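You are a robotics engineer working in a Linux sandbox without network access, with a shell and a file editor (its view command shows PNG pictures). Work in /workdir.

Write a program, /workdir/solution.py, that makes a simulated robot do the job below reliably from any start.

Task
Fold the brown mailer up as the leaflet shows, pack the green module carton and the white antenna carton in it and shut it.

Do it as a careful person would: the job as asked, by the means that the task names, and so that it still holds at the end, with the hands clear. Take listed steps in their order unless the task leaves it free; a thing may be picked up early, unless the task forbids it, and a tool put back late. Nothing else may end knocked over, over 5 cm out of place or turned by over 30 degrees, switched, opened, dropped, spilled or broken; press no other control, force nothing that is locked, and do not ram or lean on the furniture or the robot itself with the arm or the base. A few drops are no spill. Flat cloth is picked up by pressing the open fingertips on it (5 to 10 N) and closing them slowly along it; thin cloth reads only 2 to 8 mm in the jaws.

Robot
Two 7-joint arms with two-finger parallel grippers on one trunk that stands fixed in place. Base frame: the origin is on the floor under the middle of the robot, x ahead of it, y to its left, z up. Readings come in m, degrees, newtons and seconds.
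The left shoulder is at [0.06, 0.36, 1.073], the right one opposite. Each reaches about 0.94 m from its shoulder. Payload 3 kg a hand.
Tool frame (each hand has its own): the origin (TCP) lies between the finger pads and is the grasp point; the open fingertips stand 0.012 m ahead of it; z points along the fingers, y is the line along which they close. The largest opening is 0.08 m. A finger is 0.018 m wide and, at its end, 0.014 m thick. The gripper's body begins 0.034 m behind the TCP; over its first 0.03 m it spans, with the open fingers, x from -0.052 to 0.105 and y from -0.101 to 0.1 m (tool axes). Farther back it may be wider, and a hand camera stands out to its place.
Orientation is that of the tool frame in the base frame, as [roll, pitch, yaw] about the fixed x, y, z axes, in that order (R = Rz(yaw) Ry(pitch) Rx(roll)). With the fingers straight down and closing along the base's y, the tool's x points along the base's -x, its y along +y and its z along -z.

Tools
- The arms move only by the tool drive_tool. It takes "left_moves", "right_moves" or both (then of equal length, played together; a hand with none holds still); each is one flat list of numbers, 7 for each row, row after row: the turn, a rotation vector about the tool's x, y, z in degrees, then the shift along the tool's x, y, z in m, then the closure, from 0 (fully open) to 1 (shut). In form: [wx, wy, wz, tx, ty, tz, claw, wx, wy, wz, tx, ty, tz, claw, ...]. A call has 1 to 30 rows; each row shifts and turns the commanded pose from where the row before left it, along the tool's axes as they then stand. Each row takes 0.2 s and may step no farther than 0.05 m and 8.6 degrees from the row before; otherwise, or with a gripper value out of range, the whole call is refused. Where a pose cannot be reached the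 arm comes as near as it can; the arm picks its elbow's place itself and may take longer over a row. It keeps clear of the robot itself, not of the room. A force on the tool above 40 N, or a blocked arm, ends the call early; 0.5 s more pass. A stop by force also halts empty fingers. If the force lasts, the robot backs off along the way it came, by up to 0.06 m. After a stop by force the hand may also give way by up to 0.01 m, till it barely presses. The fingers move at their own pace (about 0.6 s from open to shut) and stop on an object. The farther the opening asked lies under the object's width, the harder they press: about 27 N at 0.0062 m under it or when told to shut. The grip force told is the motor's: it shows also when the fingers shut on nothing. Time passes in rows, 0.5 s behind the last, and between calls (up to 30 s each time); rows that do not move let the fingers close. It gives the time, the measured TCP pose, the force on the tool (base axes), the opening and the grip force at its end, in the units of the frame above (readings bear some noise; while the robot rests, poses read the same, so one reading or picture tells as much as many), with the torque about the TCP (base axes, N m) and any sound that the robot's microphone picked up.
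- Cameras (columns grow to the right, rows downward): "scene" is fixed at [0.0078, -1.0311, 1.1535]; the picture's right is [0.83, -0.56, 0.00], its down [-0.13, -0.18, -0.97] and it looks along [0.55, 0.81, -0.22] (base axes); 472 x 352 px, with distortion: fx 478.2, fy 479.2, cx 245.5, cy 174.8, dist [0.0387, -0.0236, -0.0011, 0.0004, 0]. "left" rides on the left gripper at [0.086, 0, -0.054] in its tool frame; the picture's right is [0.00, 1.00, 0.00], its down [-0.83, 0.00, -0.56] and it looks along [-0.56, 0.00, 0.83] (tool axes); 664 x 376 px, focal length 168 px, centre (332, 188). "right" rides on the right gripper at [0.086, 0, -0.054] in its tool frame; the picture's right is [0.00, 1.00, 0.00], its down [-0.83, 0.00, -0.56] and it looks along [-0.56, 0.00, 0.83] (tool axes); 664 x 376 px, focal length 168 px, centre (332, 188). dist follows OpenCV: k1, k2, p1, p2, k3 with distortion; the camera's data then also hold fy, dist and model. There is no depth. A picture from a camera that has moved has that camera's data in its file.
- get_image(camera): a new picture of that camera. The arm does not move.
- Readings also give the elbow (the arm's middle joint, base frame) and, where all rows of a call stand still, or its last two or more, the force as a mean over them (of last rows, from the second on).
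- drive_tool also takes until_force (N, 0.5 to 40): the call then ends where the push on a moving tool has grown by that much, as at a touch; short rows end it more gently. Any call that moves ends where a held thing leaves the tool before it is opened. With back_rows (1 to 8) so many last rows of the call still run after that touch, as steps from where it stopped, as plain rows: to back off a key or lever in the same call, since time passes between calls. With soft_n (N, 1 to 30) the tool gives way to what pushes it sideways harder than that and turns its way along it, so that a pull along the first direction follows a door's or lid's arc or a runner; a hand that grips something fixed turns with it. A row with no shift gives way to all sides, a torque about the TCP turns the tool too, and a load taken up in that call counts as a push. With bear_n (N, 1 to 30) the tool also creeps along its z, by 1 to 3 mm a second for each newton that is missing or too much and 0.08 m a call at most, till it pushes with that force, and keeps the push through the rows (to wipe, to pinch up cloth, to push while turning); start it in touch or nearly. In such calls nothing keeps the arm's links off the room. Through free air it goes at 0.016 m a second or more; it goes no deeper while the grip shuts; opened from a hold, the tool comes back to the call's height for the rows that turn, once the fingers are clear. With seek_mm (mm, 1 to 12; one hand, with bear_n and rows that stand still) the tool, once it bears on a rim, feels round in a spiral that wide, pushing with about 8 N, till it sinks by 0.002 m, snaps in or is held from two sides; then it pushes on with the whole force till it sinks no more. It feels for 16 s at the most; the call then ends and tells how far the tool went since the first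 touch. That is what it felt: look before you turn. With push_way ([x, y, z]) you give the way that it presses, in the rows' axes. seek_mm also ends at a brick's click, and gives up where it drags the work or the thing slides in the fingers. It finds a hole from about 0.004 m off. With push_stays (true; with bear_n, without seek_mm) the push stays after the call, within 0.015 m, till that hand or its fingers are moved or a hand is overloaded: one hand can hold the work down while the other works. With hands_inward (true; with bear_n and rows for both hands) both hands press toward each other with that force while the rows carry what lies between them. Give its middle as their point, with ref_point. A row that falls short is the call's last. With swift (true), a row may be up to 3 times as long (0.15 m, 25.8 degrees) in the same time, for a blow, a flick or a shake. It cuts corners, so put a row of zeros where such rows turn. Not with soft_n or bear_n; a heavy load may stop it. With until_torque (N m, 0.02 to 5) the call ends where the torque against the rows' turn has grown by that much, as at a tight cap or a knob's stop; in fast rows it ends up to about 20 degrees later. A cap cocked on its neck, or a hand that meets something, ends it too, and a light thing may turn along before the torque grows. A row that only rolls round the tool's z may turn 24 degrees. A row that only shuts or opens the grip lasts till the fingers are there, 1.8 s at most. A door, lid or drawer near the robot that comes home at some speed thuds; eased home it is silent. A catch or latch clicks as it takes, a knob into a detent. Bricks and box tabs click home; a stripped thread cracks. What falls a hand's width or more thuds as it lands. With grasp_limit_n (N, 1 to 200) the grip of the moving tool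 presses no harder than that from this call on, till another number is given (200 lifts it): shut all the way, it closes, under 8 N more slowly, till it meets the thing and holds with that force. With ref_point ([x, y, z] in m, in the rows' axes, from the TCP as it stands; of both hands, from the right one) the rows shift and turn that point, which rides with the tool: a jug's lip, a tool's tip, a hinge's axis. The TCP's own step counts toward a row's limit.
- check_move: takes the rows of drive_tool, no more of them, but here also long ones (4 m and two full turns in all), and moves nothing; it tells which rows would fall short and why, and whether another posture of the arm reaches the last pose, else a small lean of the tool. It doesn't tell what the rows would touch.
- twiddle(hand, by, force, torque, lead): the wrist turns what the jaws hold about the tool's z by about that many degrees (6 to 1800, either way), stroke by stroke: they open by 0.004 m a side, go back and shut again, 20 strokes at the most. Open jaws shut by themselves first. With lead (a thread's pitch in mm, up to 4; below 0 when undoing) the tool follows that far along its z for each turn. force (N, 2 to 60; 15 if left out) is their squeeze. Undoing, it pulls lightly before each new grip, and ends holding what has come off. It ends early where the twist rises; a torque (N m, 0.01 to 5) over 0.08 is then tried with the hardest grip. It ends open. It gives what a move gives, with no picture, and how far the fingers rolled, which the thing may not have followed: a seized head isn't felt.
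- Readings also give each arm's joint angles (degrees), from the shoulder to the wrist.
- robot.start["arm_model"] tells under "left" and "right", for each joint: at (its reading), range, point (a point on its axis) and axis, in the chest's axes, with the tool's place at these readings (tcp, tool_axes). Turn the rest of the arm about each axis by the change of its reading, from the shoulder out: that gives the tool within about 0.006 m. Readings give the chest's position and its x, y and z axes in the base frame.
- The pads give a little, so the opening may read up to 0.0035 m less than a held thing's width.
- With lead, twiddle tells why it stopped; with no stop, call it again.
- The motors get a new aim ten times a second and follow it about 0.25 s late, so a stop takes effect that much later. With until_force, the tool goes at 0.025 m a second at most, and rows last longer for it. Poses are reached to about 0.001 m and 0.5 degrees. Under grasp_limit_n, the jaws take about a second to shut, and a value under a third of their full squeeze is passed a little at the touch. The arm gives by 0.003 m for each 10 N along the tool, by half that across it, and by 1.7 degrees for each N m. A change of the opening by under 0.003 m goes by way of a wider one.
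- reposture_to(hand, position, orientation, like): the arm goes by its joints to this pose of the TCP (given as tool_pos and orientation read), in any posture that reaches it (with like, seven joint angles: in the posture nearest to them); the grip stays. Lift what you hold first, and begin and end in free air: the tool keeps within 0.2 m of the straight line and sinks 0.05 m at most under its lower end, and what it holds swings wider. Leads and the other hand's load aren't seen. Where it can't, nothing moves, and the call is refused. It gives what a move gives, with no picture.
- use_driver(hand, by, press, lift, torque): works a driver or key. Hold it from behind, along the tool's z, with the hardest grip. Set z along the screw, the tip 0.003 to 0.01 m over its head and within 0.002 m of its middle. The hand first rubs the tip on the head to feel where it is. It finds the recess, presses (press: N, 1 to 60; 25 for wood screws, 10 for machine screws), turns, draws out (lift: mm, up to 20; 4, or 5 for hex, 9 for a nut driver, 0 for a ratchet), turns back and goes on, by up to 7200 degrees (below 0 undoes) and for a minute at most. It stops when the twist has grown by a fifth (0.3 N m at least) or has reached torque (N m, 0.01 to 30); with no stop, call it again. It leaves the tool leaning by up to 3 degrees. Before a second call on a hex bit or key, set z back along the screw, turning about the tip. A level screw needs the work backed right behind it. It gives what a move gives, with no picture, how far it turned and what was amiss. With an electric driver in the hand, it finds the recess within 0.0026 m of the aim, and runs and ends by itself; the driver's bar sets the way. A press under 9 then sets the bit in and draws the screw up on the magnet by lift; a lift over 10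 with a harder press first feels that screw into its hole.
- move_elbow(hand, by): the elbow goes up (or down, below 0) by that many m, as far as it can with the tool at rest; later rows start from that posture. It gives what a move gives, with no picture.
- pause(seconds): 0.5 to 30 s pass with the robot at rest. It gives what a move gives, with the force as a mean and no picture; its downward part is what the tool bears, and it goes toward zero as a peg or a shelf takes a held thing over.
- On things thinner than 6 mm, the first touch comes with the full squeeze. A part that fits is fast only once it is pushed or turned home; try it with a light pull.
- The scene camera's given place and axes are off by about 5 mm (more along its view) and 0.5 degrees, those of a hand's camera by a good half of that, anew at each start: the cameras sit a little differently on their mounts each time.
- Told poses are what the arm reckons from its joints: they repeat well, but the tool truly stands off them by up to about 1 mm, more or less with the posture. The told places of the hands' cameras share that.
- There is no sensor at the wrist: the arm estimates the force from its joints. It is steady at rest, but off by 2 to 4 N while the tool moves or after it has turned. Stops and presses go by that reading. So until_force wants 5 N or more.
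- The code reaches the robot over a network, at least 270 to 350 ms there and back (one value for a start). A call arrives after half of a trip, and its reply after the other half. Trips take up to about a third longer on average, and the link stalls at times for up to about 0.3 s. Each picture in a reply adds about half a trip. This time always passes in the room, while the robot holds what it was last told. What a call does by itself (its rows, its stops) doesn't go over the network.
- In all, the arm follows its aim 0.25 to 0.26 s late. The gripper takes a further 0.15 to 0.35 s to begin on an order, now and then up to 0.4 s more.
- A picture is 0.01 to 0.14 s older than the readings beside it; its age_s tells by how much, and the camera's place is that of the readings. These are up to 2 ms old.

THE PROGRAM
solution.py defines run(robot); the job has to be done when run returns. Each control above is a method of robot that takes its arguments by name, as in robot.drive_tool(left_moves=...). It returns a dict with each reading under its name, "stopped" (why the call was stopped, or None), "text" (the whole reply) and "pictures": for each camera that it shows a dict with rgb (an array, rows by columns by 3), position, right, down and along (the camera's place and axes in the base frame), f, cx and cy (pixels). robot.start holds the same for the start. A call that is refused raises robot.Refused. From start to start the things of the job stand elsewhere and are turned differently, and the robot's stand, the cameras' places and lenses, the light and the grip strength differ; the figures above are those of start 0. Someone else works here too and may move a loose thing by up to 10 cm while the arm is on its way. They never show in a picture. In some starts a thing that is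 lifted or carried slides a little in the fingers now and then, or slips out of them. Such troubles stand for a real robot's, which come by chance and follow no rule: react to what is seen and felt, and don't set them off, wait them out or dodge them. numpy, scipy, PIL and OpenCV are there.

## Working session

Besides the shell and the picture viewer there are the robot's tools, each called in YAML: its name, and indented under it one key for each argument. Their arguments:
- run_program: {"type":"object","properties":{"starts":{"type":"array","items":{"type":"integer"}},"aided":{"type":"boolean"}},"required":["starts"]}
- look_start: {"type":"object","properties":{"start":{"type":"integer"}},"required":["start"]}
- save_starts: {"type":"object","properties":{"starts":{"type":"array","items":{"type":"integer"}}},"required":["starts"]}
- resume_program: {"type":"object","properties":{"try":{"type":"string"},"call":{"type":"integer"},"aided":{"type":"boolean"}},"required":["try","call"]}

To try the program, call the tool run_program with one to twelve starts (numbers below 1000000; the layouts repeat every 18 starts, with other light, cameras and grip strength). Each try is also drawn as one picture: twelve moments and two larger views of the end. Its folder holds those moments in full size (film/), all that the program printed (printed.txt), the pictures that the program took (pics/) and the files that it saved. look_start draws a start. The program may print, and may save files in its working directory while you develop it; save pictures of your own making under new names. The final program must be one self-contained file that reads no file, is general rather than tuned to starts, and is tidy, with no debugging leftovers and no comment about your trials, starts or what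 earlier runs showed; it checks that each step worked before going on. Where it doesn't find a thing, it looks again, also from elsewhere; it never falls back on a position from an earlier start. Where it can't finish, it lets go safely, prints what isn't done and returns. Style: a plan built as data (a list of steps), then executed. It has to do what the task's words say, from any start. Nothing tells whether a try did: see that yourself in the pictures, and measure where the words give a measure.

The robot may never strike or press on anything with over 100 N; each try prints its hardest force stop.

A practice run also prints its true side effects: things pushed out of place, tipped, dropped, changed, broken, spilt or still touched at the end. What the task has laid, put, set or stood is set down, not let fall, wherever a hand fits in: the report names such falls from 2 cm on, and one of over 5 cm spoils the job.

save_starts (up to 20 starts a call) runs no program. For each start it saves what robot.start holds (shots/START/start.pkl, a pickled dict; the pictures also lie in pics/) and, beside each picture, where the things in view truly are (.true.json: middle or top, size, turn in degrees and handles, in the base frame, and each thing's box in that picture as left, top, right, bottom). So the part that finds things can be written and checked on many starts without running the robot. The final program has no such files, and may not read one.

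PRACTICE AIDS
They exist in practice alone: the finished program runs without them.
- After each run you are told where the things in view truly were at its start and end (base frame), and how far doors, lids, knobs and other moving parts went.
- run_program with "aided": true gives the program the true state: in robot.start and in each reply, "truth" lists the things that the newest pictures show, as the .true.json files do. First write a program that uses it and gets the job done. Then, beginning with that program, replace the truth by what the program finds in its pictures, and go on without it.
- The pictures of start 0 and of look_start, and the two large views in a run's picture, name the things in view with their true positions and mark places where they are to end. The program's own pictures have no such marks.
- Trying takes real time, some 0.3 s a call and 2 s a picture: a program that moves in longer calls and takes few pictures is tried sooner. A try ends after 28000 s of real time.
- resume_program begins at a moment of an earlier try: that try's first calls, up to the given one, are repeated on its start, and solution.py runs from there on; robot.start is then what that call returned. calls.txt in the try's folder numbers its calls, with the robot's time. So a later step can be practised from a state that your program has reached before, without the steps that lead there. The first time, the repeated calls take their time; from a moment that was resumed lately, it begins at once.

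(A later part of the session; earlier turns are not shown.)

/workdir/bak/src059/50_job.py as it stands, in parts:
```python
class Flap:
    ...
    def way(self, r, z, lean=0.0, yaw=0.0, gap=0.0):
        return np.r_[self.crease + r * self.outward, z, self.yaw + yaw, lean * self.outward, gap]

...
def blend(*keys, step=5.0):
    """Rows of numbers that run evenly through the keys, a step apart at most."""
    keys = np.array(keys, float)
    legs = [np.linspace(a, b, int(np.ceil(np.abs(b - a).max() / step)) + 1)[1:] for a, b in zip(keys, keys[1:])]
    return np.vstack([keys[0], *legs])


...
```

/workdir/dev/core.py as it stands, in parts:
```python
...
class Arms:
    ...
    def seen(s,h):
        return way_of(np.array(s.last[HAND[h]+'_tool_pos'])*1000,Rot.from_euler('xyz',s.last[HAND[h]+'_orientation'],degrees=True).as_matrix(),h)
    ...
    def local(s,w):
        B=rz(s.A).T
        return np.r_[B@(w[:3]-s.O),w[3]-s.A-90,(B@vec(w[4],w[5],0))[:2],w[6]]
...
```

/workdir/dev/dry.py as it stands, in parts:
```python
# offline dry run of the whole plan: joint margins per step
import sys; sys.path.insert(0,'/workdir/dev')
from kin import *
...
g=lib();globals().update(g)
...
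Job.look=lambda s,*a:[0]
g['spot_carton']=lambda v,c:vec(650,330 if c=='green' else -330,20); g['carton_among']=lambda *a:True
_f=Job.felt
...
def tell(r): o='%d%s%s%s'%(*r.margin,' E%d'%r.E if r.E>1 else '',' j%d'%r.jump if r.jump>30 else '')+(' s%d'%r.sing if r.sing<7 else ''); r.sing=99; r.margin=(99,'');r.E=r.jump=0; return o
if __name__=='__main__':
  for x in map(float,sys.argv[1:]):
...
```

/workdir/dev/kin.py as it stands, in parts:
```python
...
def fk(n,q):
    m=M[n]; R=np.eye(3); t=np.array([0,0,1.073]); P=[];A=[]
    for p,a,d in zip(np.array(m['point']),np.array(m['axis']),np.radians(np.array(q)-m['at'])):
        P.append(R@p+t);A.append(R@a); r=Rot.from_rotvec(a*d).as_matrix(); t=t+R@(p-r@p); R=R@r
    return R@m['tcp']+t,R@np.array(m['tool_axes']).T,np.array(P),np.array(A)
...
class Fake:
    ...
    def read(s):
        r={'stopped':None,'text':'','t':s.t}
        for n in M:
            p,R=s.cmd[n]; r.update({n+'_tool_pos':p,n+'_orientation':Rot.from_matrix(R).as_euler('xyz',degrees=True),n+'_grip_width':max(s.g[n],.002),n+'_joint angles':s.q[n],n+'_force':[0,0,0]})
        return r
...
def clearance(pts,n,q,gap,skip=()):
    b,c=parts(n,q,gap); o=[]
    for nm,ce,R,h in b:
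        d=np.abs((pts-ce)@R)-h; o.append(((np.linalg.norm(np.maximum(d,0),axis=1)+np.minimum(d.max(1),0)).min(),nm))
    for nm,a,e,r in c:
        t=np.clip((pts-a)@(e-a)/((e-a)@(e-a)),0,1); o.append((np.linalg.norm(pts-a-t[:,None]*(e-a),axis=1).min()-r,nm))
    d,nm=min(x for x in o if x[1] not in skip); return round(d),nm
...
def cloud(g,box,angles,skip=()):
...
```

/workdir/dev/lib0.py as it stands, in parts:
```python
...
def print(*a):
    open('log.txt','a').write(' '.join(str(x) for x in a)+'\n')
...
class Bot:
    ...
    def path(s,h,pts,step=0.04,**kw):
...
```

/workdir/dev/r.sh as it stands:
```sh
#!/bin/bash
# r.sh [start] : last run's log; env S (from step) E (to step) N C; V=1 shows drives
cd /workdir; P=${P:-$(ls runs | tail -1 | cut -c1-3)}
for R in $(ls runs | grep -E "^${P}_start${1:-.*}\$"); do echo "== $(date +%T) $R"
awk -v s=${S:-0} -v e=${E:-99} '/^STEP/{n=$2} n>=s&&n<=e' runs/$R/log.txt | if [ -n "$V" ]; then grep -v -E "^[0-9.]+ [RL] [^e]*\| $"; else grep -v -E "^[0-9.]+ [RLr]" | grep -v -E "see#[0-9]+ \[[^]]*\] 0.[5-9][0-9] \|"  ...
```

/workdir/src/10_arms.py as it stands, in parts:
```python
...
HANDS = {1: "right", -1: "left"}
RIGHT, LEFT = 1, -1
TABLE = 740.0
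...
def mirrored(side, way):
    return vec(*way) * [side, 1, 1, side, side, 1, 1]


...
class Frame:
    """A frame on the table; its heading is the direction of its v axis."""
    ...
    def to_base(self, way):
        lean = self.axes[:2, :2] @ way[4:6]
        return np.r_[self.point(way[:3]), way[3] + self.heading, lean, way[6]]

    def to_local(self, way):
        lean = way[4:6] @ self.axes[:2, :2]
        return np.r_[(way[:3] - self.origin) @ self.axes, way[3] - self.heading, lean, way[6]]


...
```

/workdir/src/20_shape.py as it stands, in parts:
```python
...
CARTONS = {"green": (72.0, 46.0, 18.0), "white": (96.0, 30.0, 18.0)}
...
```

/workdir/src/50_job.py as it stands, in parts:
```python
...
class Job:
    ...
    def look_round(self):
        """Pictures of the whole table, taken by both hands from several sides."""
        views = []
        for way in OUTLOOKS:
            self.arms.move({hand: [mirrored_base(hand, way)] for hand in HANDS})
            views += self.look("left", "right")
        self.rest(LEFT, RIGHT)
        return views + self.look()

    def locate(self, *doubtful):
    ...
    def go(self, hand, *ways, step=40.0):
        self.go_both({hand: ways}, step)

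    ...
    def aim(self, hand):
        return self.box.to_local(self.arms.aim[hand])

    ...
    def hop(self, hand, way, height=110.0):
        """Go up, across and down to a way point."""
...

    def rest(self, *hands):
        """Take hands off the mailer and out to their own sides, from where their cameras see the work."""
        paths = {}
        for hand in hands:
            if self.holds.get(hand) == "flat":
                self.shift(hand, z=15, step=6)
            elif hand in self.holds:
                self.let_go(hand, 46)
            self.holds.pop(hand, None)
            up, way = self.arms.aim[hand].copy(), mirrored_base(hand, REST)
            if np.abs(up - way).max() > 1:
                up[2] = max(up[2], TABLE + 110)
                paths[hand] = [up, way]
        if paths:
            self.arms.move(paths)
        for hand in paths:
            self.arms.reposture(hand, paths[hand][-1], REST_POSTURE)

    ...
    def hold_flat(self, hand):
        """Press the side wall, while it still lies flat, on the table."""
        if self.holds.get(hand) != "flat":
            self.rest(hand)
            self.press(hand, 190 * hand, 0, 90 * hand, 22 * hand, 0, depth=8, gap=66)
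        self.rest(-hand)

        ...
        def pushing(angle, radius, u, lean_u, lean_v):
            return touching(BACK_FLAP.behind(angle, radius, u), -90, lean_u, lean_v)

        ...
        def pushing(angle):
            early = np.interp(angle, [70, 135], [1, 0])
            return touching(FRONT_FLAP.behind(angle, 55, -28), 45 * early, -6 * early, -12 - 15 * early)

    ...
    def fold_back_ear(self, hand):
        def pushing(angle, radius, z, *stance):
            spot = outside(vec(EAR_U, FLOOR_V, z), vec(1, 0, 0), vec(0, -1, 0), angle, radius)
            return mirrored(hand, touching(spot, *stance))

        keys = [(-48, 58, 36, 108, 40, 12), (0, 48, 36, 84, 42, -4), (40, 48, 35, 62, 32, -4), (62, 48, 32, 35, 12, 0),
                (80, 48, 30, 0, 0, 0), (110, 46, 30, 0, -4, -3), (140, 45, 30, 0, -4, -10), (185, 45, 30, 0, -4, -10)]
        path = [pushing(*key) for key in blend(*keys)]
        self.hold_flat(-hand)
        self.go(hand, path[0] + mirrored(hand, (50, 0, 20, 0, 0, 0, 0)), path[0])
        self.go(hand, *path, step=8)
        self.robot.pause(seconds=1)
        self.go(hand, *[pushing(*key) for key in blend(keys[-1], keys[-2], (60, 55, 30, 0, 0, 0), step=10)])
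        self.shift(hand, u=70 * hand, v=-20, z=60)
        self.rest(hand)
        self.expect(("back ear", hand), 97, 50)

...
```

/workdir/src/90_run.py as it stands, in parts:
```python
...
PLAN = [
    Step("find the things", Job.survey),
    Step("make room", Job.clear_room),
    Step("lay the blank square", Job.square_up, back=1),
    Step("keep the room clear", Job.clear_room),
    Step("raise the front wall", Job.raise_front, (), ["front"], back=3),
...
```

```bash
cd /workdir && dev/r.sh
```

```text
== 06:12:12 065_start0
 ;S0@2 ;S1@30 ;S2@33 ;S3@54 ;S4@57 GUARD 87.7 24 row 13 13 ;S5@118 GUARD 134.1 24 row 5 7 GUARD 136.9 24 row 1 11 see#9 [462.1 4.9 -1.7] 0.69 ERR [-2.2 0.1 0.5] bw=31/32  ;S6@171 see#10 [462.4 5.2 -2.1] 0.70 bw=92/91  ;S7@238 see#11 [466.6 4.5 -1.4] 0.78 fw=90/91  ;S8@283 see#12 [467.5 6. -1.4] 0.47 ERR [ 0.2 1.7 -0. ] rbe=105/? rlw=0/55  ;S9@315 see#13 [466.8 5.6 -1.5] 0.65 rfe=101/? rlw=0/55  ;S10@344 see#14 [466.8 5.2 -1.6] 0.61 rbe=100/77 rlw=0/55 lbe=99/96  ;S11@385 see#15 [466.6 5.2 -1.5] 0.60 rbe=98/77 rlw=0/55 lfe=101/?  ;S12@414 see#16 [466. 4.7 -1.5] 0.84 bw=88/? rbe=98/77 rlw=0/55  ;S13@430 ;S14@433 see#19 [477.5 -65.3 -5. ] 0.55 ERR [-0.3 2.9 0.1] bw=112/92 l=0/29 rlw=0/55 lfe=107/97 llw=0/22  see#20 [ 485.7 -139. -10.1] 0.62 bw=113/92 l=0/30 rbe=95/77 rlw=0/55 lfe=106/97 llw=0/25  see#21 [ 488.6 -213.5 -15.2] 0.62 bw=113/92 l=0/30 rfe=115/97 rbe=94/77 rlw=0/55 lfe=106/97 llw=0/26 
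FAIL Trouble('the mailer does not stay in its place') [[28, 25, 22, 129, 58, 17, -108], [-1, 6, 3, 136, 31, 42, -112]] snap 61  see#22 [ 488. -214.6 -15.3] 0.52 bw=114/89 l=0/13 rfe=116/97 rbe=92/77 rlw=0/55 row=1/0 rwt=-2/0 llw=0/10  ;S14@462 see#23 [ 488.5 -215.2 -16.6] 0.53 bw=112/89 l=0/13 rfe=114/97 rbe=90/77 rlw=0/55 lfe=107/97 llw=0/10 
FAIL Trouble('stopped in row 10 (right hand): the force on the tool passed its limit at 43 N (the readings are from after the stop); the commanded pose is now the measured one [[32, 39, 20, 114, 47, 19, -104], [0, 10, 8, 154, -1, 15, 25]] snap 70 rfe=108 riw=52 see#24 [ 522.6 -211.9 -1.8] 0.39 ERR [2.3 1.1 0.9] bw=93/66 l=0/13 rfe=114/97 rbe=86/96 rlw=0/50 row=118/48 rwt=-4/32 riw=0/29 llw=0/9  ;S14@532 see#25 [ 523.3 -209.6 -4. ] 0.19 ERR [0.2 2.3 0.1] l=0/13 rfe=115/97 rbe=75/96 rlw=0/50 row=100/48 rwt=-14/32 riw=0/29 lfe=107/97  see#26 [ 533.4 -220.4 1.8] 0.54 bw=79/70 l=0/12 rbe=90/96 rlw=0/52 row=11/13 rwt=90/24 riw=90/26 llw=0/9 
FAIL Trouble('the panel stands at 12 degrees') [[0, 7, 2, 135, 30, 42, -112], [-9, 6, 11, 136, 30, 41, -111]] snap 82  see#27 [ 533.2 -220.1 1.8] 0.60 bw=79/70 l=0/12 rbe=90/96 rlw=0/52 row=16/13 rwt=-39/24 riw=90/26 llw=0/9  ;S14@641 see#28 [ 532.9 -219.6 1.8] 0.59 bw=78/70 l=0/12 rbe=90/96 rlw=0/52 riw=90/26 lfe=110/97 llw=0/9  see#29 [ 536.7 -223.3 4. ] 0.54 bw=80/72 l=0/12 rlw=0/52 row=11/13 rwt=90/23 riw=90/25 llw=0/9 
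FAIL Trouble('the panel stands at 11 degrees') [[-1, 6, 3, 135, 30, 42, -112], [-8, 6, 10, 136, 30, 41, -111]] snap 94 
== 06:12:12 065_start1
 ;S0@2 ;S1@29 carton#3 green [541.7 239.9 70.8] 0.86 [ 0.7 1.9 -0.2] ;S2@63 ;S3@86 ;S4@89 ;S5@150 GUARD 166.8 24 row 5 7 GUARD 169.8 24 row 1 11 see#10 [429.9 -0.7 2.1] 0.73 bw=32/33  ;S6@205 see#11 [429.4 -0.1 1.9] 0.70 ERR [-0.8 1.9 -0. ] bw=92/90  ;S7@272 see#12 [433.1 -0.5 2.5] 0.68 ERR [-0.2 1.5 -0.3] fw=90/91  ;S8@318 see#13 [435.9 0.4 2.6] 0.45 ERR [ 1.1 2.5 -0.2] bw=84/71 rbe=98/? rlw=0/49  ;S9@350 see#14 [435.5 0. 2.4] 0.56 ERR [ 0.8 2. -0.5] rfe=99/? rlw=0/49  ;S10@380 see#15 [435.5 -1.6 2.7] 0.58 rfe=104/97 rbe=106/97 rlw=0/49 lbe=97/97  ;S11@424 see#16 [435.4 -1.7 2.7] 0.59 rfe=103/97 rbe=107/97 rlw=0/49 lfe=107/?  ;S12@453 see#17 [434.5 -1.7 2.7] 0.73 bw=88/? rbe=108/97 rlw=0/49  ;S13@470 ;S14@473
FAIL Trouble('stopped in row 8 (left hand): the force on the tool passed its limit at 40 N (the readings are from after the stop); the commanded pose is now the measured one') [[14, 4, 18, 152, 68, 22, -120], [0, 6, 2, 135, 30, 42, -111]] snap 53  see#20 [434.3 -4.1 2.7] 0.73 rbe=108/96 rlw=0/49 row=0/0 rwt=0/0  ;S14@486 see#21 [441. -73.3 1.2] 0.60 l=0/29 rbe=104/96 rlw=0/50 lfe=106/97 llw=0/26  see#22 [ 458.4 -133.8 0.1] 0.63 l=0/25 rlw=0/50 lfe=107/96 llw=0/43  see#23 [ 476.3 -194.8 -0.6] 0.61 l=0/24 rfe=113/96 rbe=103/96 rlw=0/50 lfe=106/96 llw=0/45 
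FAIL Trouble('the mailer does not stay in its place') [[29, 24, 28, 132, 75, 7, -111], [0, 6, 2, 135, 30, 42, -111]] snap 68  see#24 [ 474.8 -197.4 -0.1] 0.67 bw=101/91 l=0/13 rfe=111/96 rlw=0/50 row=0/0 rwt=1/0 llw=0/23  ;S14@517 see#25 [ 484. -220.9 -2.5] 0.58 ERR [0. 4.1 0.1] bw=108/92 l=0/18 rfe=111/96 rlw=0/50 lfe=109/96 llw=0/91  see#26 [ 491.7 -223.9 -9.2] 0.61 bw=107/91 l=0/17 rfe=110/96 rlw=0/50 lfe=107/96 llw=0/131  see#27 [ 503.6 -223.1 -18. ] 0.61 ERR [ 0.9 2.8 -0.1] bw=107/92 l=0/17 rfe=110/96 rlw=0/50 lfe=108/96 llw=0/133 
FAIL Trouble('the mailer does not stay in its place') [[35, 33, 20, 118, 47, 16, -93], [0, 6, 2, 135, 30, 42, -112]] snap 83  see#28 [ 520.5 -244.9 -22.5] 0.55 ERR [ 0.6 1.9 -0.1] bw=111/92 l=0/25 rfe=115/96 rlw=0/50 row=-1/0 rwt=1/0 lfe=106/96 llw=0/77  ;S14@548 see#29 [ 510.9 -268.1 -33.3] 0.51 bw=108/92 l=0/23 rfe=115/96 rlw=0/50 lfe=106/96 llw=0/98  see#30 [ 490.8 -278.4 -45.9] 0.62 ERR [0.5 1.6 0.1] bw=105/92 l=0/18 rfe=113/96 rlw=0/50 lfe=107/96 llw=0/102  see#31 [ 469.5 -287.4 -56.7] 0.67 bw=104/92 l=0/17 rfe=108/96 rlw=0/50 lfe=107/96 llw=0/101 
FAIL Trouble('the mailer does not stay in its place') [[33, 45, 16, 92, 26, 48, -109], [0, 6, 2, 136, 30, 42, -112]] snap 98 
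== 06:12:12 065_start3
 ;S0@2 ;S1@30 ;S2@33 ;S3@85 ;S4@88
FAIL Trouble("the flap's edge slipped off the fingers") [[27, 45, 11, 102, 25, 53, -164], [47, 13, 4, 153, 2, 15, 50]] snap 31  see#11 [465.4 16.8 -0.4] 0.94 fw=8/?  ;S1@146 ;S2@150 ;S3@151 ;S4@155 GUARD 186.3 24 row 13 13
FAIL Trouble("the flap's edge slipped off the fingers") [[25, 45, 13, 102, 24, 52, -162], [48, 14, 3, 153, 2, 15, 49]] snap 46  see#17 [467. 17. -0.3] 0.92 fw=23/?  ;S1@213 carton#18 green None 0.00 [0.] ;S2@216 ;S3@218 ;S4@221 GUARD 231.1 12 row 7 9 ;S5@253 GUARD 269.2 24 row 5 7 GUARD 272.2 24 row 1 11 see#23 [468.1 15.8 -0.2] 0.69 bw=32/32  ;S6@308 see#24 [468.3 15.6 -0.5] 0.72 bw=92/91  ;S7@376 see#25 [472.3 15.5 0.3] 0.73 fw=89/91  ;S8@423 see#26 [473.5 17.9 0.2] 0.47 ERR [1.8 2. 0.1] bw=87/72 rbe=99/? rlw=0/61 lbe=-31/-22  ;S9@456 see#27 [472.8 16.6 0.3] 0.64 rfe=102/? rlw=0/61  ;S10@486 see#28 [472.8 15.6 0.3] 0.58 rfe=107/97 rbe=96/77 rlw=0/61 lbe=101/97  ;S11@530 see#29 [472.7 15.7 0.3] 0.58 rfe=105/97 rbe=96/77 rlw=0/61 lfe=104/?  ;S12@560 see#30 [472.1 15.1 0.4] 0.78 bw=88/? rbe=98/77 rlw=0/61 lfe=104/97  ;S13@578 carton#31 green None 0.00 [0.] ;S14@582 see#33 [484.2 -54.9 -3.3] 0.62 l=0/30 rlw=0/61 lfe=105/97 lbe=103/97 llw=0/23  see#34 [ 495.6 -125.5 -7.3] 0.62 l=0/31 rbe=91/78 rlw=0/61 lfe=105/97 lbe=104/97 llw=0/26  see#35 [ 505.9 -195.4 -11.6] 0.60 l=0/30 rfe=121/97 rbe=91/78 rlw=0/61 lfe=103/97 lbe=103/97 llw=0/30 
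FAIL Trouble('the mailer does not stay in its place') [[26, 24, 22, 130, 60, 16, -108], [-1, 6, 3, 135, 30, 42, -111]] snap 97  see#36 [ 505.9 -195.9 -11.5] 0.62 bw=99/89 l=0/14 rfe=116/97 rbe=91/78 rlw=0/61 row=0/0 rwt=0/0 llw=0/13  ;S14@612 see#37 [ 521.3 -197.5 -20.9] 0.66 bw=101/90 l=0/14 rfe=114/96 rbe=85/78 rlw=0/65 llw=0/13  see#38 [ 521.1 -197. -21.1] 0.63 bw=100/90 l=0/14 rfe=113/96 rbe=85/78 rlw=0/65 lfe=105/97 llw=0/13 
FAIL Trouble('stopped in row 10 (right hand): the force on the tool passed its limit at 45 N (the readings are from after the stop); the commanded pose is now the measured one [[30, 39, 17, 111, 43, 26, -107], [9, 13, 2, 149, 2, 17, 30]] snap 109 rfe=111
== 06:12:12 065_start4
 ;S0@2 carton#0 green [686.5 489.1 143.6] 0.71 [-0.5 2.1 0.6] ;S1@30 ;S2@33 ;S3@55 ;S4@58 ;S5@119 GUARD 135.5 24 row 6 7 GUARD 138.3 24 row 1 11 see#9 [462.6 -17.2 1.3] 0.62 bw=33/32  ;S6@172 see#10 [462.1 -16.5 0.9] 0.75 bw=92/91  ;S7@240 see#11 [466.3 -16.1 1.9] 0.77 fw=91/91  ;S8@285 see#12 [466.3 -17.1 1.8] 0.74 rbe=96/?  ;S9@318 see#13 [466.2 -16.7 1.7] 0.75 rfe=97/?  ;S10@347 see#14 [466.3 -16.5 1.7] 0.63 lbe=99/97  ;S11@390 see#15 [466.3 -16.4 1.7] 0.61 rbe=103/97 lfe=98/?  ;S12@420 see#16 [466.2 -16.7 1.8] 0.85 bw=88/? rbe=104/97  ;S13@438 carton#17 green None 0.50 [0.] ;S14@441 see#19 [485.5 -86.1 1.1] 0.56 l=0/23 rbe=103/96 lbe=103/96 llw=0/31  see#20 [487.6 -97.6 1. ] 0.68 bw=95/89 l=0/8 rfe=108/97 lfe=104/97 lbe=103/96 llw=0/13  see#21 [487.7 -97.6 1. ] 0.67 bw=95/89 l=0/8 rfe=108/97 lfe=105/97 lbe=103/96 llw=0/13  see#22 [488.1 -99.8 1.1] 0.66 l=0/8 row=90/89 rwt=90/82 riw=90/96 lbe=103/96 llw=0/11  ;S15@515 see#23 [496.5 -34.6 2.5] 0.45 bw=98/90 l=0/36 rlw=0/17 lfe=106/96 llw=0/11  see#24 [504.4 31.9 3.4] 0.48 bw=103/91 l=0/37 rlw=0/16 lfe=109/96 llw=0/11  see#25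 [515. 98.8 3.2] 0.47 bw=102/91 l=0/38 rlw=0/14 lfe=113/96 llw=0/11 
FAIL Trouble('the mailer does not stay in its place') [[0, 6, 2, 136, 31, 41, -112], [19, 17, 22, 139, 72, 18, -122]] snap 73  see#26 [515.4 98.7 3. ] 0.63 bw=104/91 l=0/19 lfe=106/96 llw=0/11 low=0/0 lwt=0/0  ;S15@542 see#27 [521.4 178.7 2.2] 0.44 ERR [0.1 2.5 0.3] bw=111/91 l=0/34 rlw=0/16 lfe=110/96 llw=0/11  see#28 [527.2 225.7 7.8] 0.51 ERR [0.1 1.6 0.4] bw=109/90 l=0/32 rlw=0/26 lfe=112/96 llw=0/11  see#29 [520.1 279.4 15.5] 0.47 bw=113/90 l=0/33 rlw=0/23 lfe=116/96 llw=0/11 
FAIL Trouble('the mailer does not stay in its place') [[0, 6, 2, 136, 31, 41, -112], [36, 34, 17, 114, 46, 16, -91]] snap 88  see#30 [519.2 281.5 15.1] 0.45 ERR [-1.5 2.8 -0.4] bw=114/91 l=0/32 rlw=0/11 lfe=120/96 llw=0/11 low=-32/0 lwt=7/?  ;S15@574 see#31 [481.6 350.7 28.6] 0.55 fw=98/89 bw=111/91 l=0/31 rlw=0/19 lfe=119/95 llw=0/11 lwt=11/0  see#32 [416.4 378.6 57.7] 0.57 fw=97/89 bw=109/91 l=0/28 rlw=0/9 lfe=115/95 llw=0/11  GUARD 583.4 12 row 6 6
FAIL Trouble('stopped in row 6 (left hand): the force on the tool passed its limit at 43 N (the readings are from after the stop) (hand on the other arm); the commanded pose i [[-1, 6, 2, 136, 29, 44, -115], [38, 52, 19, 81, 27, 48, -106]] snap 100 box=(407,384,749,62,31) box=(410,384,744,65,12)
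```

```bash
cd /workdir && V=1 S=8 E=8 C=200 dev/r.sh 0;  V=1 S=8 E=8 C=200 dev/r.sh 4; V=1 S=14 E=14 C=220 dev/r.sh 4 | grep -v see#; V=1 S=4 E=4 C=200 dev/r.sh 3 | grep -B9 FAIL | cut -c1-150
```

```text
== 06:12:22 065_start0
STEP 8 fold the right back ear 283.4
292.5 R 123 19 31 10 3 0 0 err [0.4 0.1 1.5] | bw=76 rbe=82 rlw=78
298.2 R 49 54 30 0 -4 -10 0 | bw=68 l=-2 low=-3 rbe=172 rlw=65
303.9 R 138 23 30 0 0 0 0 err [ 0.7 -1.1  2.6] | bw=64 low=-5 rbe=62 rlw=55
305.3 R 208 3 90 0 0 0 0 | low=-2 rbe=77
309.1 R 302 101 170 91 20 0 80 | bw=72
311.1 reposture 1 [-0.2  0.4  0.1  0.   0.1  0.2] [2, 6, 0, 136, 30, 42, -111]
   see#12 [467.5   6.   -1.4] 0.47 ERR [ 0.2  1.7 -0. ] rbe=105/? rlw=0/55 | 
== 06:12:22 065_start4
STEP 8 fold the right back ear 285.4
294.6 R 123 19 31 10 3 0 0 | bw=79 rbe=83 rlw=-2
300.4 R 49 54 30 0 -4 -10 0 | bw=69 l=-1 liw=2 low=-3 rbe=172
306.1 R 138 23 30 0 0 0 0 | bw=72 rbe=97
314.9 reposture 1 [-0.1 -0.4 -0.1  0.1 -0.1 -0.1] [1, 6, 1, 136, 31, 42, -112]
   see#12 [466.3 -17.1   1.8] 0.74 rbe=96/? | 
== 06:12:22 065_start4
STEP 14 lock the right side wall 441.1
444.5 L -50 -70 85 -90 -30 0 60 err [-0.8 -0.6  2.4  0.3  0.  -1.5] | box=(486,-87,742,1,0) l=24 llw=32
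449.1 L -50 -69 85 -90 -30 0 60 | box=(487,-98,741,1,0) l=9 llw=13
457.4 L -50 -62 45 -90 -30 0 30 w29.4 | fw=78
458.6 L -50 -62 45 -90 -30 0 0 w2.8 | fw=90
460.0 L -50 -62 40 -90 -30 0 0 err [-0.2 -0.2  4.1] w2.8 | 
461.9 R 247 0 110 90 24 0 0 err [-1.3  0.2  0.9] | 
466.8 L -50 -31 93 -83 -31 23 0 w2.8 | box=(494,-98,768,1,25) bw=83
468.6 R 227 0 8 90 24 0 0 err [ 1.7 -0.1 -0.3] | box=(495,-96,768,1,25)
471.6 L -50 -59 51 -89 -30 3 0 w2.8 | box=(489,-97,745,2,3) riw=4 row=8 rwt=5
473.8 L -50 -62 40 -90 -30 0 0 err [-0.7 -0.3  3.8] w2.8 | box=(489,-97,742,2,0)
480.5 R 113 0 116 0 12 0 0 | row=85
485.8 R 102 0 64 0 0 0 50 err [-1.7 -0.7  3. ] | riw=16 row=78 rwt=85
489.1 R 81 0 38 0 0 0 41 | bw=87 rbe=91 rfe=94 riw=32 row=89 rwt=98
491.2 R 95 0 35 0 0 0 9 err [-1.9 -1.5 -1.6] w14.3 | rfe=90 riw=95 rwt=76
492.8 R 95 0 28 0 0 0 8 err [ 0.8 -1.   5.3] w9.1 | riw=110 rwt=70
496.7 R 95 0 10 0 0 0 8 err [ 0.4  1.5 10.6] w9.5 | riw=98 rwt=83 heard: click, click
498.6 R 95 0 23 0 0 0 8 err [ 0.9 -0.2 -1.7] w9.5 | box=(487,-99,742,1,0)
501.0 R 95 0 23 0 0 0 30 err [ 1.  -0.6 -2.2] | riw=96
505.3 L -50 -62 40 -90 -30 0 46 err [-0.1 -0.3  3.6] | 
512.2 reposture 1 [-0.2  0.4  0.2 -0.1  0.1  0.1] [1, 6, 1, 136, 30, 42, -111]
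   see#10 [462.2  15.9  -0.7] 0.79 | 
97.5 R 58 -104 1 0 0 2 0 err [ 0.6 -0.4  2.6] | 
101.8 L 66 20 50 -180 -14 29 0 err [ 0.2 -1.4 -0.4] | 
103.6 L 66 20 19 -180 -14 29 0 err [ 0.7 -1.3  0.1] | 
106.5 L 66 20 2 -180 -14 29 0 err [-0.  -0.3  5.9] | 
118.9 R 58 -131 2 0 0 2 0 err [ 0.2 -1.7 -0.1] | 
119.9 R 58 -130 2 0 0 2 0 err [ 0.2 -2.8 -0. ] | 
123.8 R 58 -105 47 0 0 2 0 L 66 16 2 -180 -14 29 0 err [-0.2  5.   6. ] | box=(466,17,741,0,0) fw=7
126.2 R 58 -149 47 0 0 2 0 L 66 19 4 -180 -14 29 0 err [-0.2  1.9  4.4] | 
FAIL Trouble("the flap's edge slipped off the fingers") [[27, 45, 11, 102, 25, 53, -164], [47, 13, 4, 153, 2, 15, 50]]
--
   see#16 [465.7  16.1  -0.3] 0.79 | 
164.0 R 58 -104 1 0 0 2 0 err [ 0.1 -0.2  2.4] | box=(465,17,745,0,3) fw=3
172.8 L 66 20 2 -180 -14 29 0 err [ 0.2 -0.1  5.9] | box=(466,17,741,0,0) fw=0
175.4 R 58 -140 3 0 0 2 0 | fw=6
185.3 R 58 -131 1 0 0 2 0 err [-0. -2. -0.] | 
186.3 R 58 -130 1 0 0 2 0 err [-0.1 -2.8 -0.4] | 
   GUARD 186.3 24 row 13 13
190.5 R 58 -106 47 0 0 2 0 err [ 0.  -1.3 -0.9] L 66 16 2 -180 -14 29 0 err [0.4 5.4 6.1] | box=(468,17,742,0,0) fw=53
192.8 R 58 -149 47 0 0 2 0 L 66 19 4 -180 -14 29 0 err [0.5 2.4 4.3] | fw=24
FAIL Trouble("the flap's edge slipped off the fingers") [[25, 45, 13, 102, 24, 52, -162], [48, 14, 3, 153, 2, 15, 49]]
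```

```bash
cd /workdir && ls runs/065_start0/film | head -20; python3 - <<'E'
from PIL import Image
import glob
fs=sorted(glob.glob('/workdir/runs/065_start0/film/*.png'))
print(Image.open(fs[0]).size)
E
```

```text
00_0s.png
01_37s.png
02_78s.png
03_151s.png
04_236s.png
05_363s.png
06_437s.png
07_460s.png
08_529s.png
09_631s.png
10_684s.png
11_740s.png
(640, 400)
```

View /workdir/runs/065_start0/film.png

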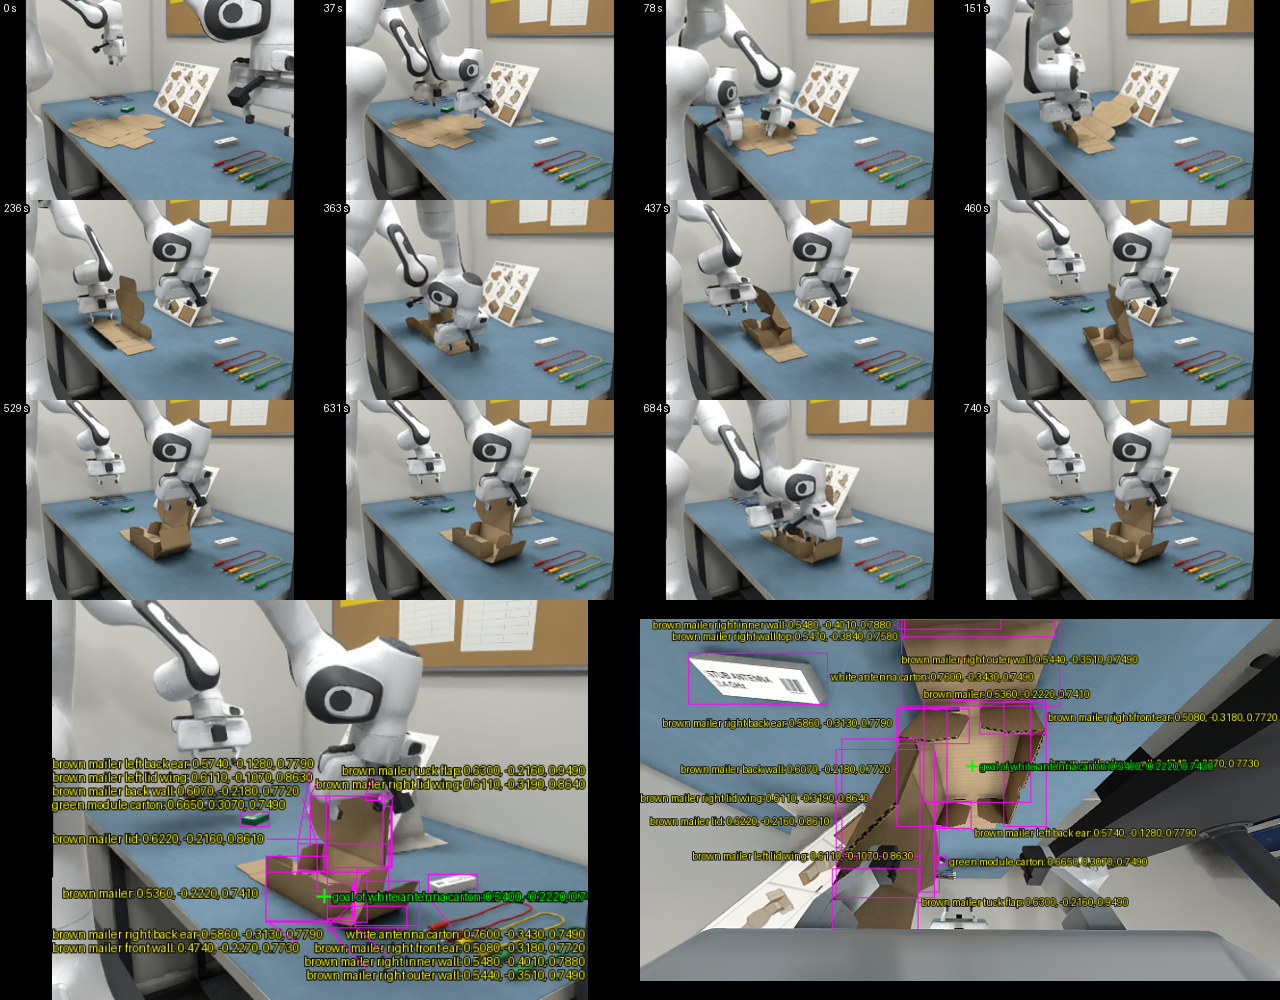

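```bash
cd /workdir && cat > dev/clear.py <<'E'
# offline clearance of hands to panels, per drive: clear.py [steps...]
import sys; sys.path.insert(0,'/workdir/dev')
import kin
_parts=kin.parts
def parts(n,q,gap):
    b,c=_parts(n,q,gap); x,X,P,A=kin.fk(n,q)
    return b+[('bump',x*1000+X@[-40,0,-64],X,kin.np.array([12,14,14.]))],c
kin.parts=parts
from dry import *
def short(n): return n if isinstance(n,str) else 'RL'[n[1]<0]+n[0].replace(' ','')
def show(steps,x=465,lim=14,rows=False,lid=0,box=None,extra={}):
    r=Fake(); r.say=False; j=Job(r); j.work=j.box=box or Frame(x,0,0); j.rest(LEFT,RIGHT); j.cartons={c:g['spot_carton'](0,c) for c in CARTONS}
    _d=r.drive_tool; cur=[0]; seen=[]
    def d(**k):
        seen.clear()
        if cur[0] in steps:
            C=cloud(g,j.box,{**j.bends,'lid':j.bends['lid']+lid,**extra})
            def hook(s):
                o={}
                for h in ('left','right'):
                    if h+'_moves' not in k: continue
                    for n,p in C.items():
                        c=clearance(p,h,s.q[h],s.g[h]*1000)
                        if c[0]<lim and not(c[1]=='finger' and p[:,2].max()<TABLE+4): o[h[0],short(n)]=c
                seen.append(o)
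            r.hook=hook
        else: r.hook=None
        res=_d(**k); best={}
        for i,o in enumerate(seen):
            for n,c in o.items(): best[n]=min(best.get(n,(99,)),(*c,i+1))
            if rows and o: print('   ',i+1,o)
        if best: print(cur[0],*[HANDS[h][0].upper()+str(j.aim(h).round().astype(int).tolist()).replace(' ','') for h in HANDS if HANDS[h]+'_moves' in k],len(seen),'|',*['%s:%d %s@%d'%(n[1],*c) for n,c in best.items()])
        return res
    r.drive_tool=d
    for i,s in enumerate(PLAN):
        if s.action in (Job.survey,Job.clear_room,Job.square_up) or i>max(steps): continue
        cur[0]=i; s.action(j,*s.arguments)
        if s.action==Job.fold_back_ear: j.bends['back']=72
        if s.action==Job.fold_front_ear: j.bends['front']=74
if __name__=='__main__':
    o=dict(a.split('=') for a in sys.argv[1:] if '=' in a)
    show([int(a) for a in sys.argv[1:] if '=' not in a],**{k:eval(v) for k,v in o.items()})
E
python3 dev/clear.py 8 9 12 14 lim=18
```

```text
8 R[300,95,170,90,20,0,80] 8 | Rbackear:13 finger2@8
8 R[121,116,36,108,40,12,0] 30 | Rbackear:-6 finger@9 Rwing:-13 j7@26 lid:10 j7@30 tuck:14 j7@30
8 R[123,19,31,10,3,0,0] 23 | lid:-21 j7@23 tuck:-17 j7@23 Rwing:-11 body2@23 front:8 cam@20 back:-1 finger@23 Rbackear:17 finger2@22
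8 R[49,54,30,0,-4,-10,0] 14 | front:8 cam@3 back:-1 finger@1 lid:-21 j7@1 tuck:-17 j7@1 Rwing:-12 j7@14
8 R[138,23,30,0,0,0,0] 3 | lid:11 body2@1 Rwing:1 j7@1
9 R[114,-109,110,0,18,0,0] 5 | Rfrontear:7 body@5
9 R[114,-109,9,0,18,0,0] 30 | Rfrontear:-9 finger2@12 front:10 body@18 Rbackear:14 body@28
9 R[88,-16,24,0,0,4,0] 9 | Rbackear:15 body@1 front:-1 finger@9 Rfrontear:9 body@7
9 R[52,-54,24,0,0,4,0] 13 | front:-1 finger@1 Rfrontear:9 body@1 Rbackear:14 body@8
12 L[-300,95,170,-90,-20,0,80] 7 | Lwing:9 body@7
12 L[-120,159,97,-90,-55,12,0] 22 | Lwing:-7 finger2@16
12 L[-120,112,128,-90,-55,12,0] 2 | Lwing:9 finger@1
14 L[-300,95,170,-90,-20,0,80] 8 | Lwing:-5 body@6 lid:14 body2@7
14 L[-50,-70,85,-90,-30,0,60] 3 | front:13 body@3 Lfrontear:8 body@3 Lbackear:14 body@3
14 L[-50,-69,45,-90,-30,0,60] 2 | front:-2 finger@2 Lfrontear:8 body@1 Lbackear:13 body@2
14 L[-50,-62,45,-90,-30,0,30] 1 | front:-1 finger@1 Lfrontear:8 body@1 Lbackear:13 body@1
14 L[-50,-62,45,-90,-30,0,0] 3 | front:-4 finger2@3 Lfrontear:3 body@3 Lbackear:9 body@3
14 L[-50,-62,40,-90,-30,0,0] 11 | front:-1 finger@1 Lfrontear:8 body@1 Lbackear:13 body@1 lid:-22 body2@10 Lwing:-22 body2@10 back:14 body@8 tuck:11 body2@11
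14 L[-50,-31,93,-83,-31,23,0] 11 | back:14 body@3 lid:-22 body2@2 tuck:11 body2@1 Lwing:-22 body2@2 Lbackear:14 body@11 front:2 finger@11 Lfrontear:13 body@11
14 L[-50,-59,51,-89,-30,3,0] 7 | front:-4 finger2@7 Lfrontear:3 body@7 Lbackear:9 body@7
14 R[113,0,116,0,12,0,0] 19 | Rwing:14 bump@15 lid:14 bump@15 tuck:16 bump@5 Rfrontear:15 finger@18 Rbackear:17 finger@19
14 R[102,0,64,0,0,0,50] 11 | lid:13 bump@7 Rwing:13 bump@8 Rbackear:13 finger@11 Rfrontear:14 finger@11
14 R[81,0,38,0,0,0,41] 5 | lid:13 bump@1 Rfrontear:2 finger@5 Rbackear:-4 finger@5 Rwing:13 bump@1
14 R[95,0,35,0,0,0,9] 2 | lid:13 bump@1 Rfrontear:1 finger@1 Rbackear:-4 finger@1 Rwing:13 bump@1
14 R[95,0,28,0,0,0,8] 14 | lid:12 bump@3 Rfrontear:-2 body@11 Rbackear:-4 finger@1 Rwing:12 bump@2 front:10 cam@12 back:14 bump@12
14 R[95,0,10,0,0,0,8] 5 | front:14 cam@1 back:16 bump@1 lid:12 bump@1 Rfrontear:-2 finger@1 Rbackear:-3 finger@1 Rwing:12 bump@1
14 R[95,0,28,0,0,0,12] 14 | lid:12 bump@3 Rfrontear:-2 body@10 Rbackear:-2 finger@1 Rwing:12 bump@2 front:10 cam@12 back:14 bump@12
14 R[95,0,10,0,0,0,12] 5 | front:14 cam@1 back:16 bump@1 lid:12 bump@1 Rfrontear:-2 finger@1 Rbackear:-4 finger@4 Rwing:12 bump@1
14 R[95,0,28,0,0,0,6] 14 | lid:12 bump@3 Rfrontear:-2 body@11 Rbackear:-5 finger@10 Rwing:12 bump@2 front:10 cam@12 back:14 bump@12
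14 R[95,0,10,0,0,0,6] 5 | front:14 cam@1 back:16 bump@1 lid:12 bump@1 Rfrontear:-2 finger@1 Rbackear:-4 finger@1 Rwing:12 bump@1
14 R[95,0,28,0,0,0,12] 14 | lid:12 bump@3 Rfrontear:-2 body@10 Rbackear:-2 finger@1 Rwing:12 bump@2 front:10 cam@12 back:14 bump@12
14 R[95,0,10,0,0,0,12] 5 | front:14 cam@1 back:16 bump@1 lid:12 bump@1 Rfrontear:-2 finger@1 Rbackear:-3 finger@3 Rwing:12 bump@1
14 R[95,0,28,0,0,0,8] 14 | lid:12 bump@3 Rfrontear:-2 body@11 Rbackear:-3 finger@1 Rwing:12 bump@2 front:10 cam@12 back:14 bump@12
14 R[95,0,10,0,0,0,8] 5 | front:14 cam@1 back:16 bump@1 lid:12 bump@1 Rfrontear:-2 finger@1 Rbackear:-3 finger@1 Rwing:12 bump@1
14 R[95,0,28,0,0,0,12] 14 | lid:12 bump@3 Rfrontear:-2 body@10 Rbackear:-2 finger@1 Rwing:12 bump@2 front:10 cam@12 back:14 bump@12
14 R[95,0,10,0,0,0,12] 4 | front:13 cam@1 back:16 bump@1 lid:12 bump@1 Rfrontear:-2 body@1 Rbackear:-2 finger@1 Rwing:12 bump@1
14 R[95,0,23,0,0,0,12] 1 | lid:12 bump@1 Rfrontear:7 body@1 Rbackear:7 finger@1 Rwing:12 bump@1
14 R[95,0,23,0,0,0,30] 4 | lid:13 bump@1 Rfrontear:8 finger@1 Rbackear:7 finger@1 Rwing:13 bump@1
14 L[-50,-62,40,-90,-30,0,0] 1 | front:6 finger@1 Lfrontear:3 body@1 Lbackear:9 body@1
14 L[-50,-62,40,-90,-30,0,46] 3 | front:6 finger@1 Lfrontear:12 finger2@1
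14 R[95,0,83,0,0,0,30] L[-72,-61,79,-90,-30,0,46] 15 | lid:11 bump@2 tuck:14 bump@2 Rwing:10 bump@2 Lwing:4 body@4
```

```bash
cd /workdir && cat > dev/clear.py <<'E'
# offline clearance of hands (not fingers) to panels, per step: clear.py [steps...] x= lim= lid=
import sys; sys.path.insert(0,'/workdir/dev')
from dry import *
def short(n): return n if isinstance(n,str) else 'RL'[n[1]<0]+n[0].replace(' ','')
def show(steps,x=465,lim=12,lid=0,box=None,extra={},skip=('finger','finger2')):
    r=Fake(); r.say=False; j=Job(r); j.work=j.box=Frame(*box) if box else Frame(x,0,0); j.rest(LEFT,RIGHT); j.cartons={c:g['spot_carton'](0,c) for c in CARTONS}
    _d=r.drive_tool; cur=[0]; best={}
    def d(**k):
        r.hook=None
        if cur[0] in steps:
            C=cloud(g,j.box,{**j.bends,'lid':j.bends['lid']+lid,**extra})
            def hook(s):
                for h in ('left','right'):
                    if h+'_moves' not in k: continue
                    w=((s.cmd[h][0]*1000+12*s.cmd[h][1][:,2]-j.box.origin)@j.box.axes).round().astype(int)
                    if j.holds.get(1 if h=='right' else -1)=='front wall' and s.g[h]<.01 and w[2]>46: continue
                    for n,p in C.items():
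                        c=clearance(p,h,s.q[h],s.g[h]*1000,skip); key=h[0],short(n),c[1][:4]
                        if c[0]<lim: best[key]=min(best.get(key,(99,)),(c[0],tuple(w.tolist())))
            r.hook=hook
        return _d(**k)
    r.drive_tool=d
    for i,s in enumerate(PLAN):
        if s.action in (Job.survey,Job.clear_room,Job.square_up) or i>max(steps): continue
        cur[0]=i; best.clear(); s.action(j,*s.arguments)
        if i in steps: print(i,*['%s.%s-%s %d@%d,%d,%d;'%(k[0],k[2],k[1],v[0],*v[1]) for k,v in best.items()])
        if s.action==Job.fold_back_ear: j.bends['back']=72
        if s.action==Job.fold_front_ear: j.bends['front']=74
if __name__=='__main__':
    o=dict(a.split('=') for a in sys.argv[1:] if '=' in a)
    show([int(a) for a in sys.argv[1:] if '=' not in a] or range(30),**{k:eval(v) for k,v in o.items()})
E
python3 - <<'E'
p='/workdir/src/50_job.py'; s=open(p).read()
s=s.replace('''(0, 48, 36, 84, 42, -4), (40, 48, 35, 62, 32, -4), (62, 48, 32, 35, 12, 0),
                (80, 48, 30, 0, 0, 0), (110, 46, 30, 0, -4, -3),''','''(0, 48, 36, 84, 42, -4), (40, 48, 35, 62, 32, -9), (62, 48, 32, 35, 12, -11),
                (80, 48, 30, 0, 0, -10), (110, 46, 30, 0, -4, -10),''')
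s=s.replace('''            self.rest(LEFT, RIGHT)
            self.hop(hand, mirrored(hand, way) + [0, -short''','''            self.rest(LEFT, RIGHT)
            self.go(hand, self.gate(hand, mirrored(hand, way)))
            self.hop(hand, mirrored(hand, way) + [0, -short''')
s=s.replace('''    def rest(self, *hands):''','''    def gate(self, hand, way):
        """The way point by which a hand passes the upright lid on its way in or out."""
        return np.r_[200 * hand, -65, 110, way[3:]]

    def rest(self, *hands):''')
s=s.replace('''                paths[hand] = [up, way]
''','''                local = self.box and self.box.to_local(up)
                inside = self.bends["back"] > 60 and local[0] * hand < 180 and local[1] < 30
                paths[hand] = [up, self.box.to_base(self.gate(hand, local)) if inside else up, way]
''')
open(p,'w').write(s)
E
python3 dev/dry.py 425 465; python3 dev/clear.py
```

```text
425.0 767 4:11rJ4 s4 | 5:16lJ7 | 6:29rJ7 | 7:11rJ4 | 8:17rJ4 s0 | 9:8rJ4 | 10:17lJ4 s0 | 11:8lJ4 | 12:18rJ4 | 14:7rJ4 | 15:7lJ4 | 16:13lJ4 | 17:13rJ4 | 18:3lJ4 s6 | 19:3lJ4 s6 | 20:3rJ4 s6 | 21:7rJ4
465.0 765 4:15rJ4 | 5:17lJ7 | 6:27rJ7 | 7:17rJ4 | 8:24rJ4 s2 | 9:13rJ4 | 10:24lJ4 s2 | 11:13lJ4 | 12:24rJ4 | 14:13rJ4 | 15:13lJ4 | 16:20lJ4 | 17:20rJ4 | 18:9lJ4 | 19:9lJ4 | 20:9rJ4 | 21:13rJ4
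4 l.cam-lid 6@66,16,2; l.body-floor 6@66,16,2; l.cam-back 6@66,16,2;
5 l.body-Lbackear 8@-60,93,0;
6 r.body-Rwing -3@110,192,40; r.body-lid -13@30,35,51; r.body-back -12@30,13,28;
7
8 r.j7-Rwing -12@138,23,30; r.j7-lid -21@49,54,30; r.cam-front 8@52,41,30; r.j7-tuck -17@49,54,30; r.body-Rwing -11@49,54,30; r.body-back 7@49,51,30; r.body-lid 5@138,23,30;
9 r.body-Rfrontear 3@141,-94,9; r.body-front 7@52,-54,24;
10 l.body-Lwing 10@-121,116,36; l.cam-front 11@-75,17,30;
11 l.body-front 8@-130,-103,9; l.body-Lfrontear -1@-114,-109,9;
12 l.body-Lwing 9@-120,155,101;
14 l.body-Lfrontear 3@-50,-61,40; l.body-front 8@-50,-61,40; l.body-Lbackear 9@-50,-61,40; r.body-Rfrontear -2@95,0,10; r.body-Rbackear 0@95,0,10; r.cam-front 10@95,0,10;
15 r.body-front 5@50,-61,40; r.body-Rridge 5@50,-61,40; r.body-Rinner 5@50,-61,40; r.body-Rfrontear 8@50,-61,40; r.body-Router 9@50,-61,40; r.body-Rbackear 9@50,-61,40; l.body-Lfrontear 0@-95,0,10; l.body-Lbackear 0@-95,0,10;
16 l.body-Lwing 7@-248,34,29; l.body-Rridge 9@-33,3,12; l.body-Rinner 9@-33,3,12; l.body-Lridge 7@-33,3,12; l.body-Linner 7@-33,3,12; l.body-Louter 8@-33,3,12;
17 r.body-Rwing 8@248,34,29; r.body-Lridge 9@33,3,11; r.body-Linner 9@33,3,11; r.body-Router 7@33,3,11; r.body-Rridge 5@33,3,11; r.body-Rinner 5@33,3,11; r.body-Rbackear 11@33,3,11;
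18
19 r.body-Rwing -22@51,64,126; r.body-lid 5@51,64,126;
20 l.body-Lwing -22@-53,64,126; l.body-lid 5@-51,64,126;
21 r.body-lid -22@0,-6,109; r.body-tuck -22@0,10,128; r.cam-Rwing -1@0,22,136; r.cam-tuck -7@0,19,134; r.j7-tuck -41@0,-6,109; r.body-Rwing -5@0,-37,99;
```

```bash
cd /workdir && python3 - <<'E'
p='/workdir/src/50_job.py'; s=open(p).read()
a=s.index("        keys = [(-48, 58, 36, 108"); b=s.index("        path = [pushing(*key) for key in blend(*keys)]\n        self.hold_flat(-hand)")
s=s[:a]+'''        keys = [(-48, 58, 36, 108, 40, 12), (0, 48, 36, 84, 42, -4), (40, 48, 35, 62, 34, -4), (68, 50, 32, 38, 27, -2),
                (88, 50, 30, 0, 10, -2), (104, 49, 30, 0, -2, -3), (140, 45, 30, 0, -4, -10), (185, 45, 30, 0, -4, -10)]
'''+s[b:]
s=s.replace("np.r_[200 * hand, -65, 110, way[3:]]","np.r_[210 * hand, np.clip(way[1], -62, -20), 110, way[3:5], 0, way[6]]")
s=s.replace("blend(keys[-1], keys[-2], (60, 55, 30, 0, 0, 0), step=10)","blend(keys[-1], keys[-2], (70, 58, 30, 0, 0, -3), step=10)")
open(p,'w').write(s)
E
python3 dev/dry.py 425 465 | cut -c1-300; python3 dev/clear.py 8 lim=15;  python3 dev/clear.py 8 lim=15 "extra={'back':80}"; python3 dev/clear.py 14 18 19 20 lim=20 | tr ';' '\n' | grep -E "wing|lid|tuck" | tr '\n' ';'; grep -h -E "l=" runs/065_start4/log.txt | awk '$1<441' | grep -o -E " l=-?[0-9]+" | tr -d '\n' | cut -c1-200
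```

```text
425.0 767 4:11rJ4 s4 | 5:16lJ7 | 6:29rJ7 | 7:13rJ4 | 8:14rJ4 | 9:8rJ4 | 10:14lJ4 | 11:8lJ4 | 12:18rJ4 | 14:8lJ4 | 15:8rJ4 | 16:13lJ4 | 17:13rJ4 | 18:10lJ4 s6 | 19:9lJ4 s6 | 20:9rJ4 s6 | 21:10rJ4
465.0 765 4:15rJ4 | 5:17lJ7 | 6:27rJ7 | 7:19rJ4 | 8:21rJ4 | 9:13rJ4 | 10:21lJ4 | 11:13lJ4 | 12:24rJ4 | 14:15lJ4 | 15:15rJ4 | 16:20lJ4 | 17:20rJ4 | 18:17lJ4 | 19:16lJ4 | 20:16rJ4 | 21:16rJ4
8 r.j7-Rwing 2@114,13,30; r.j7-lid -21@49,54,30; r.j7-tuck -17@49,54,30; r.cam-front 8@52,41,30; r.body-Rwing -11@49,54,30; r.body-back 7@49,51,30;
8 r.cam-front 8@52,41,30; r.body-lid 5@49,54,30; r.body-back 10@49,54,30; r.body-Rwing 7@49,54,30;
 r.j7-lid 18@95,0,10; r.j7-Rwing 18@95,0,10;18 r.body-Rwing 13@64,30,181;19 r.body-Rwing -22@51,64,126; r.body-lid 5@51,64,126;20 l.body-Lwing -22@-53,64,126; l.body-lid 5@-51,64,126; l=3 l=5 l=2 l=-1
```

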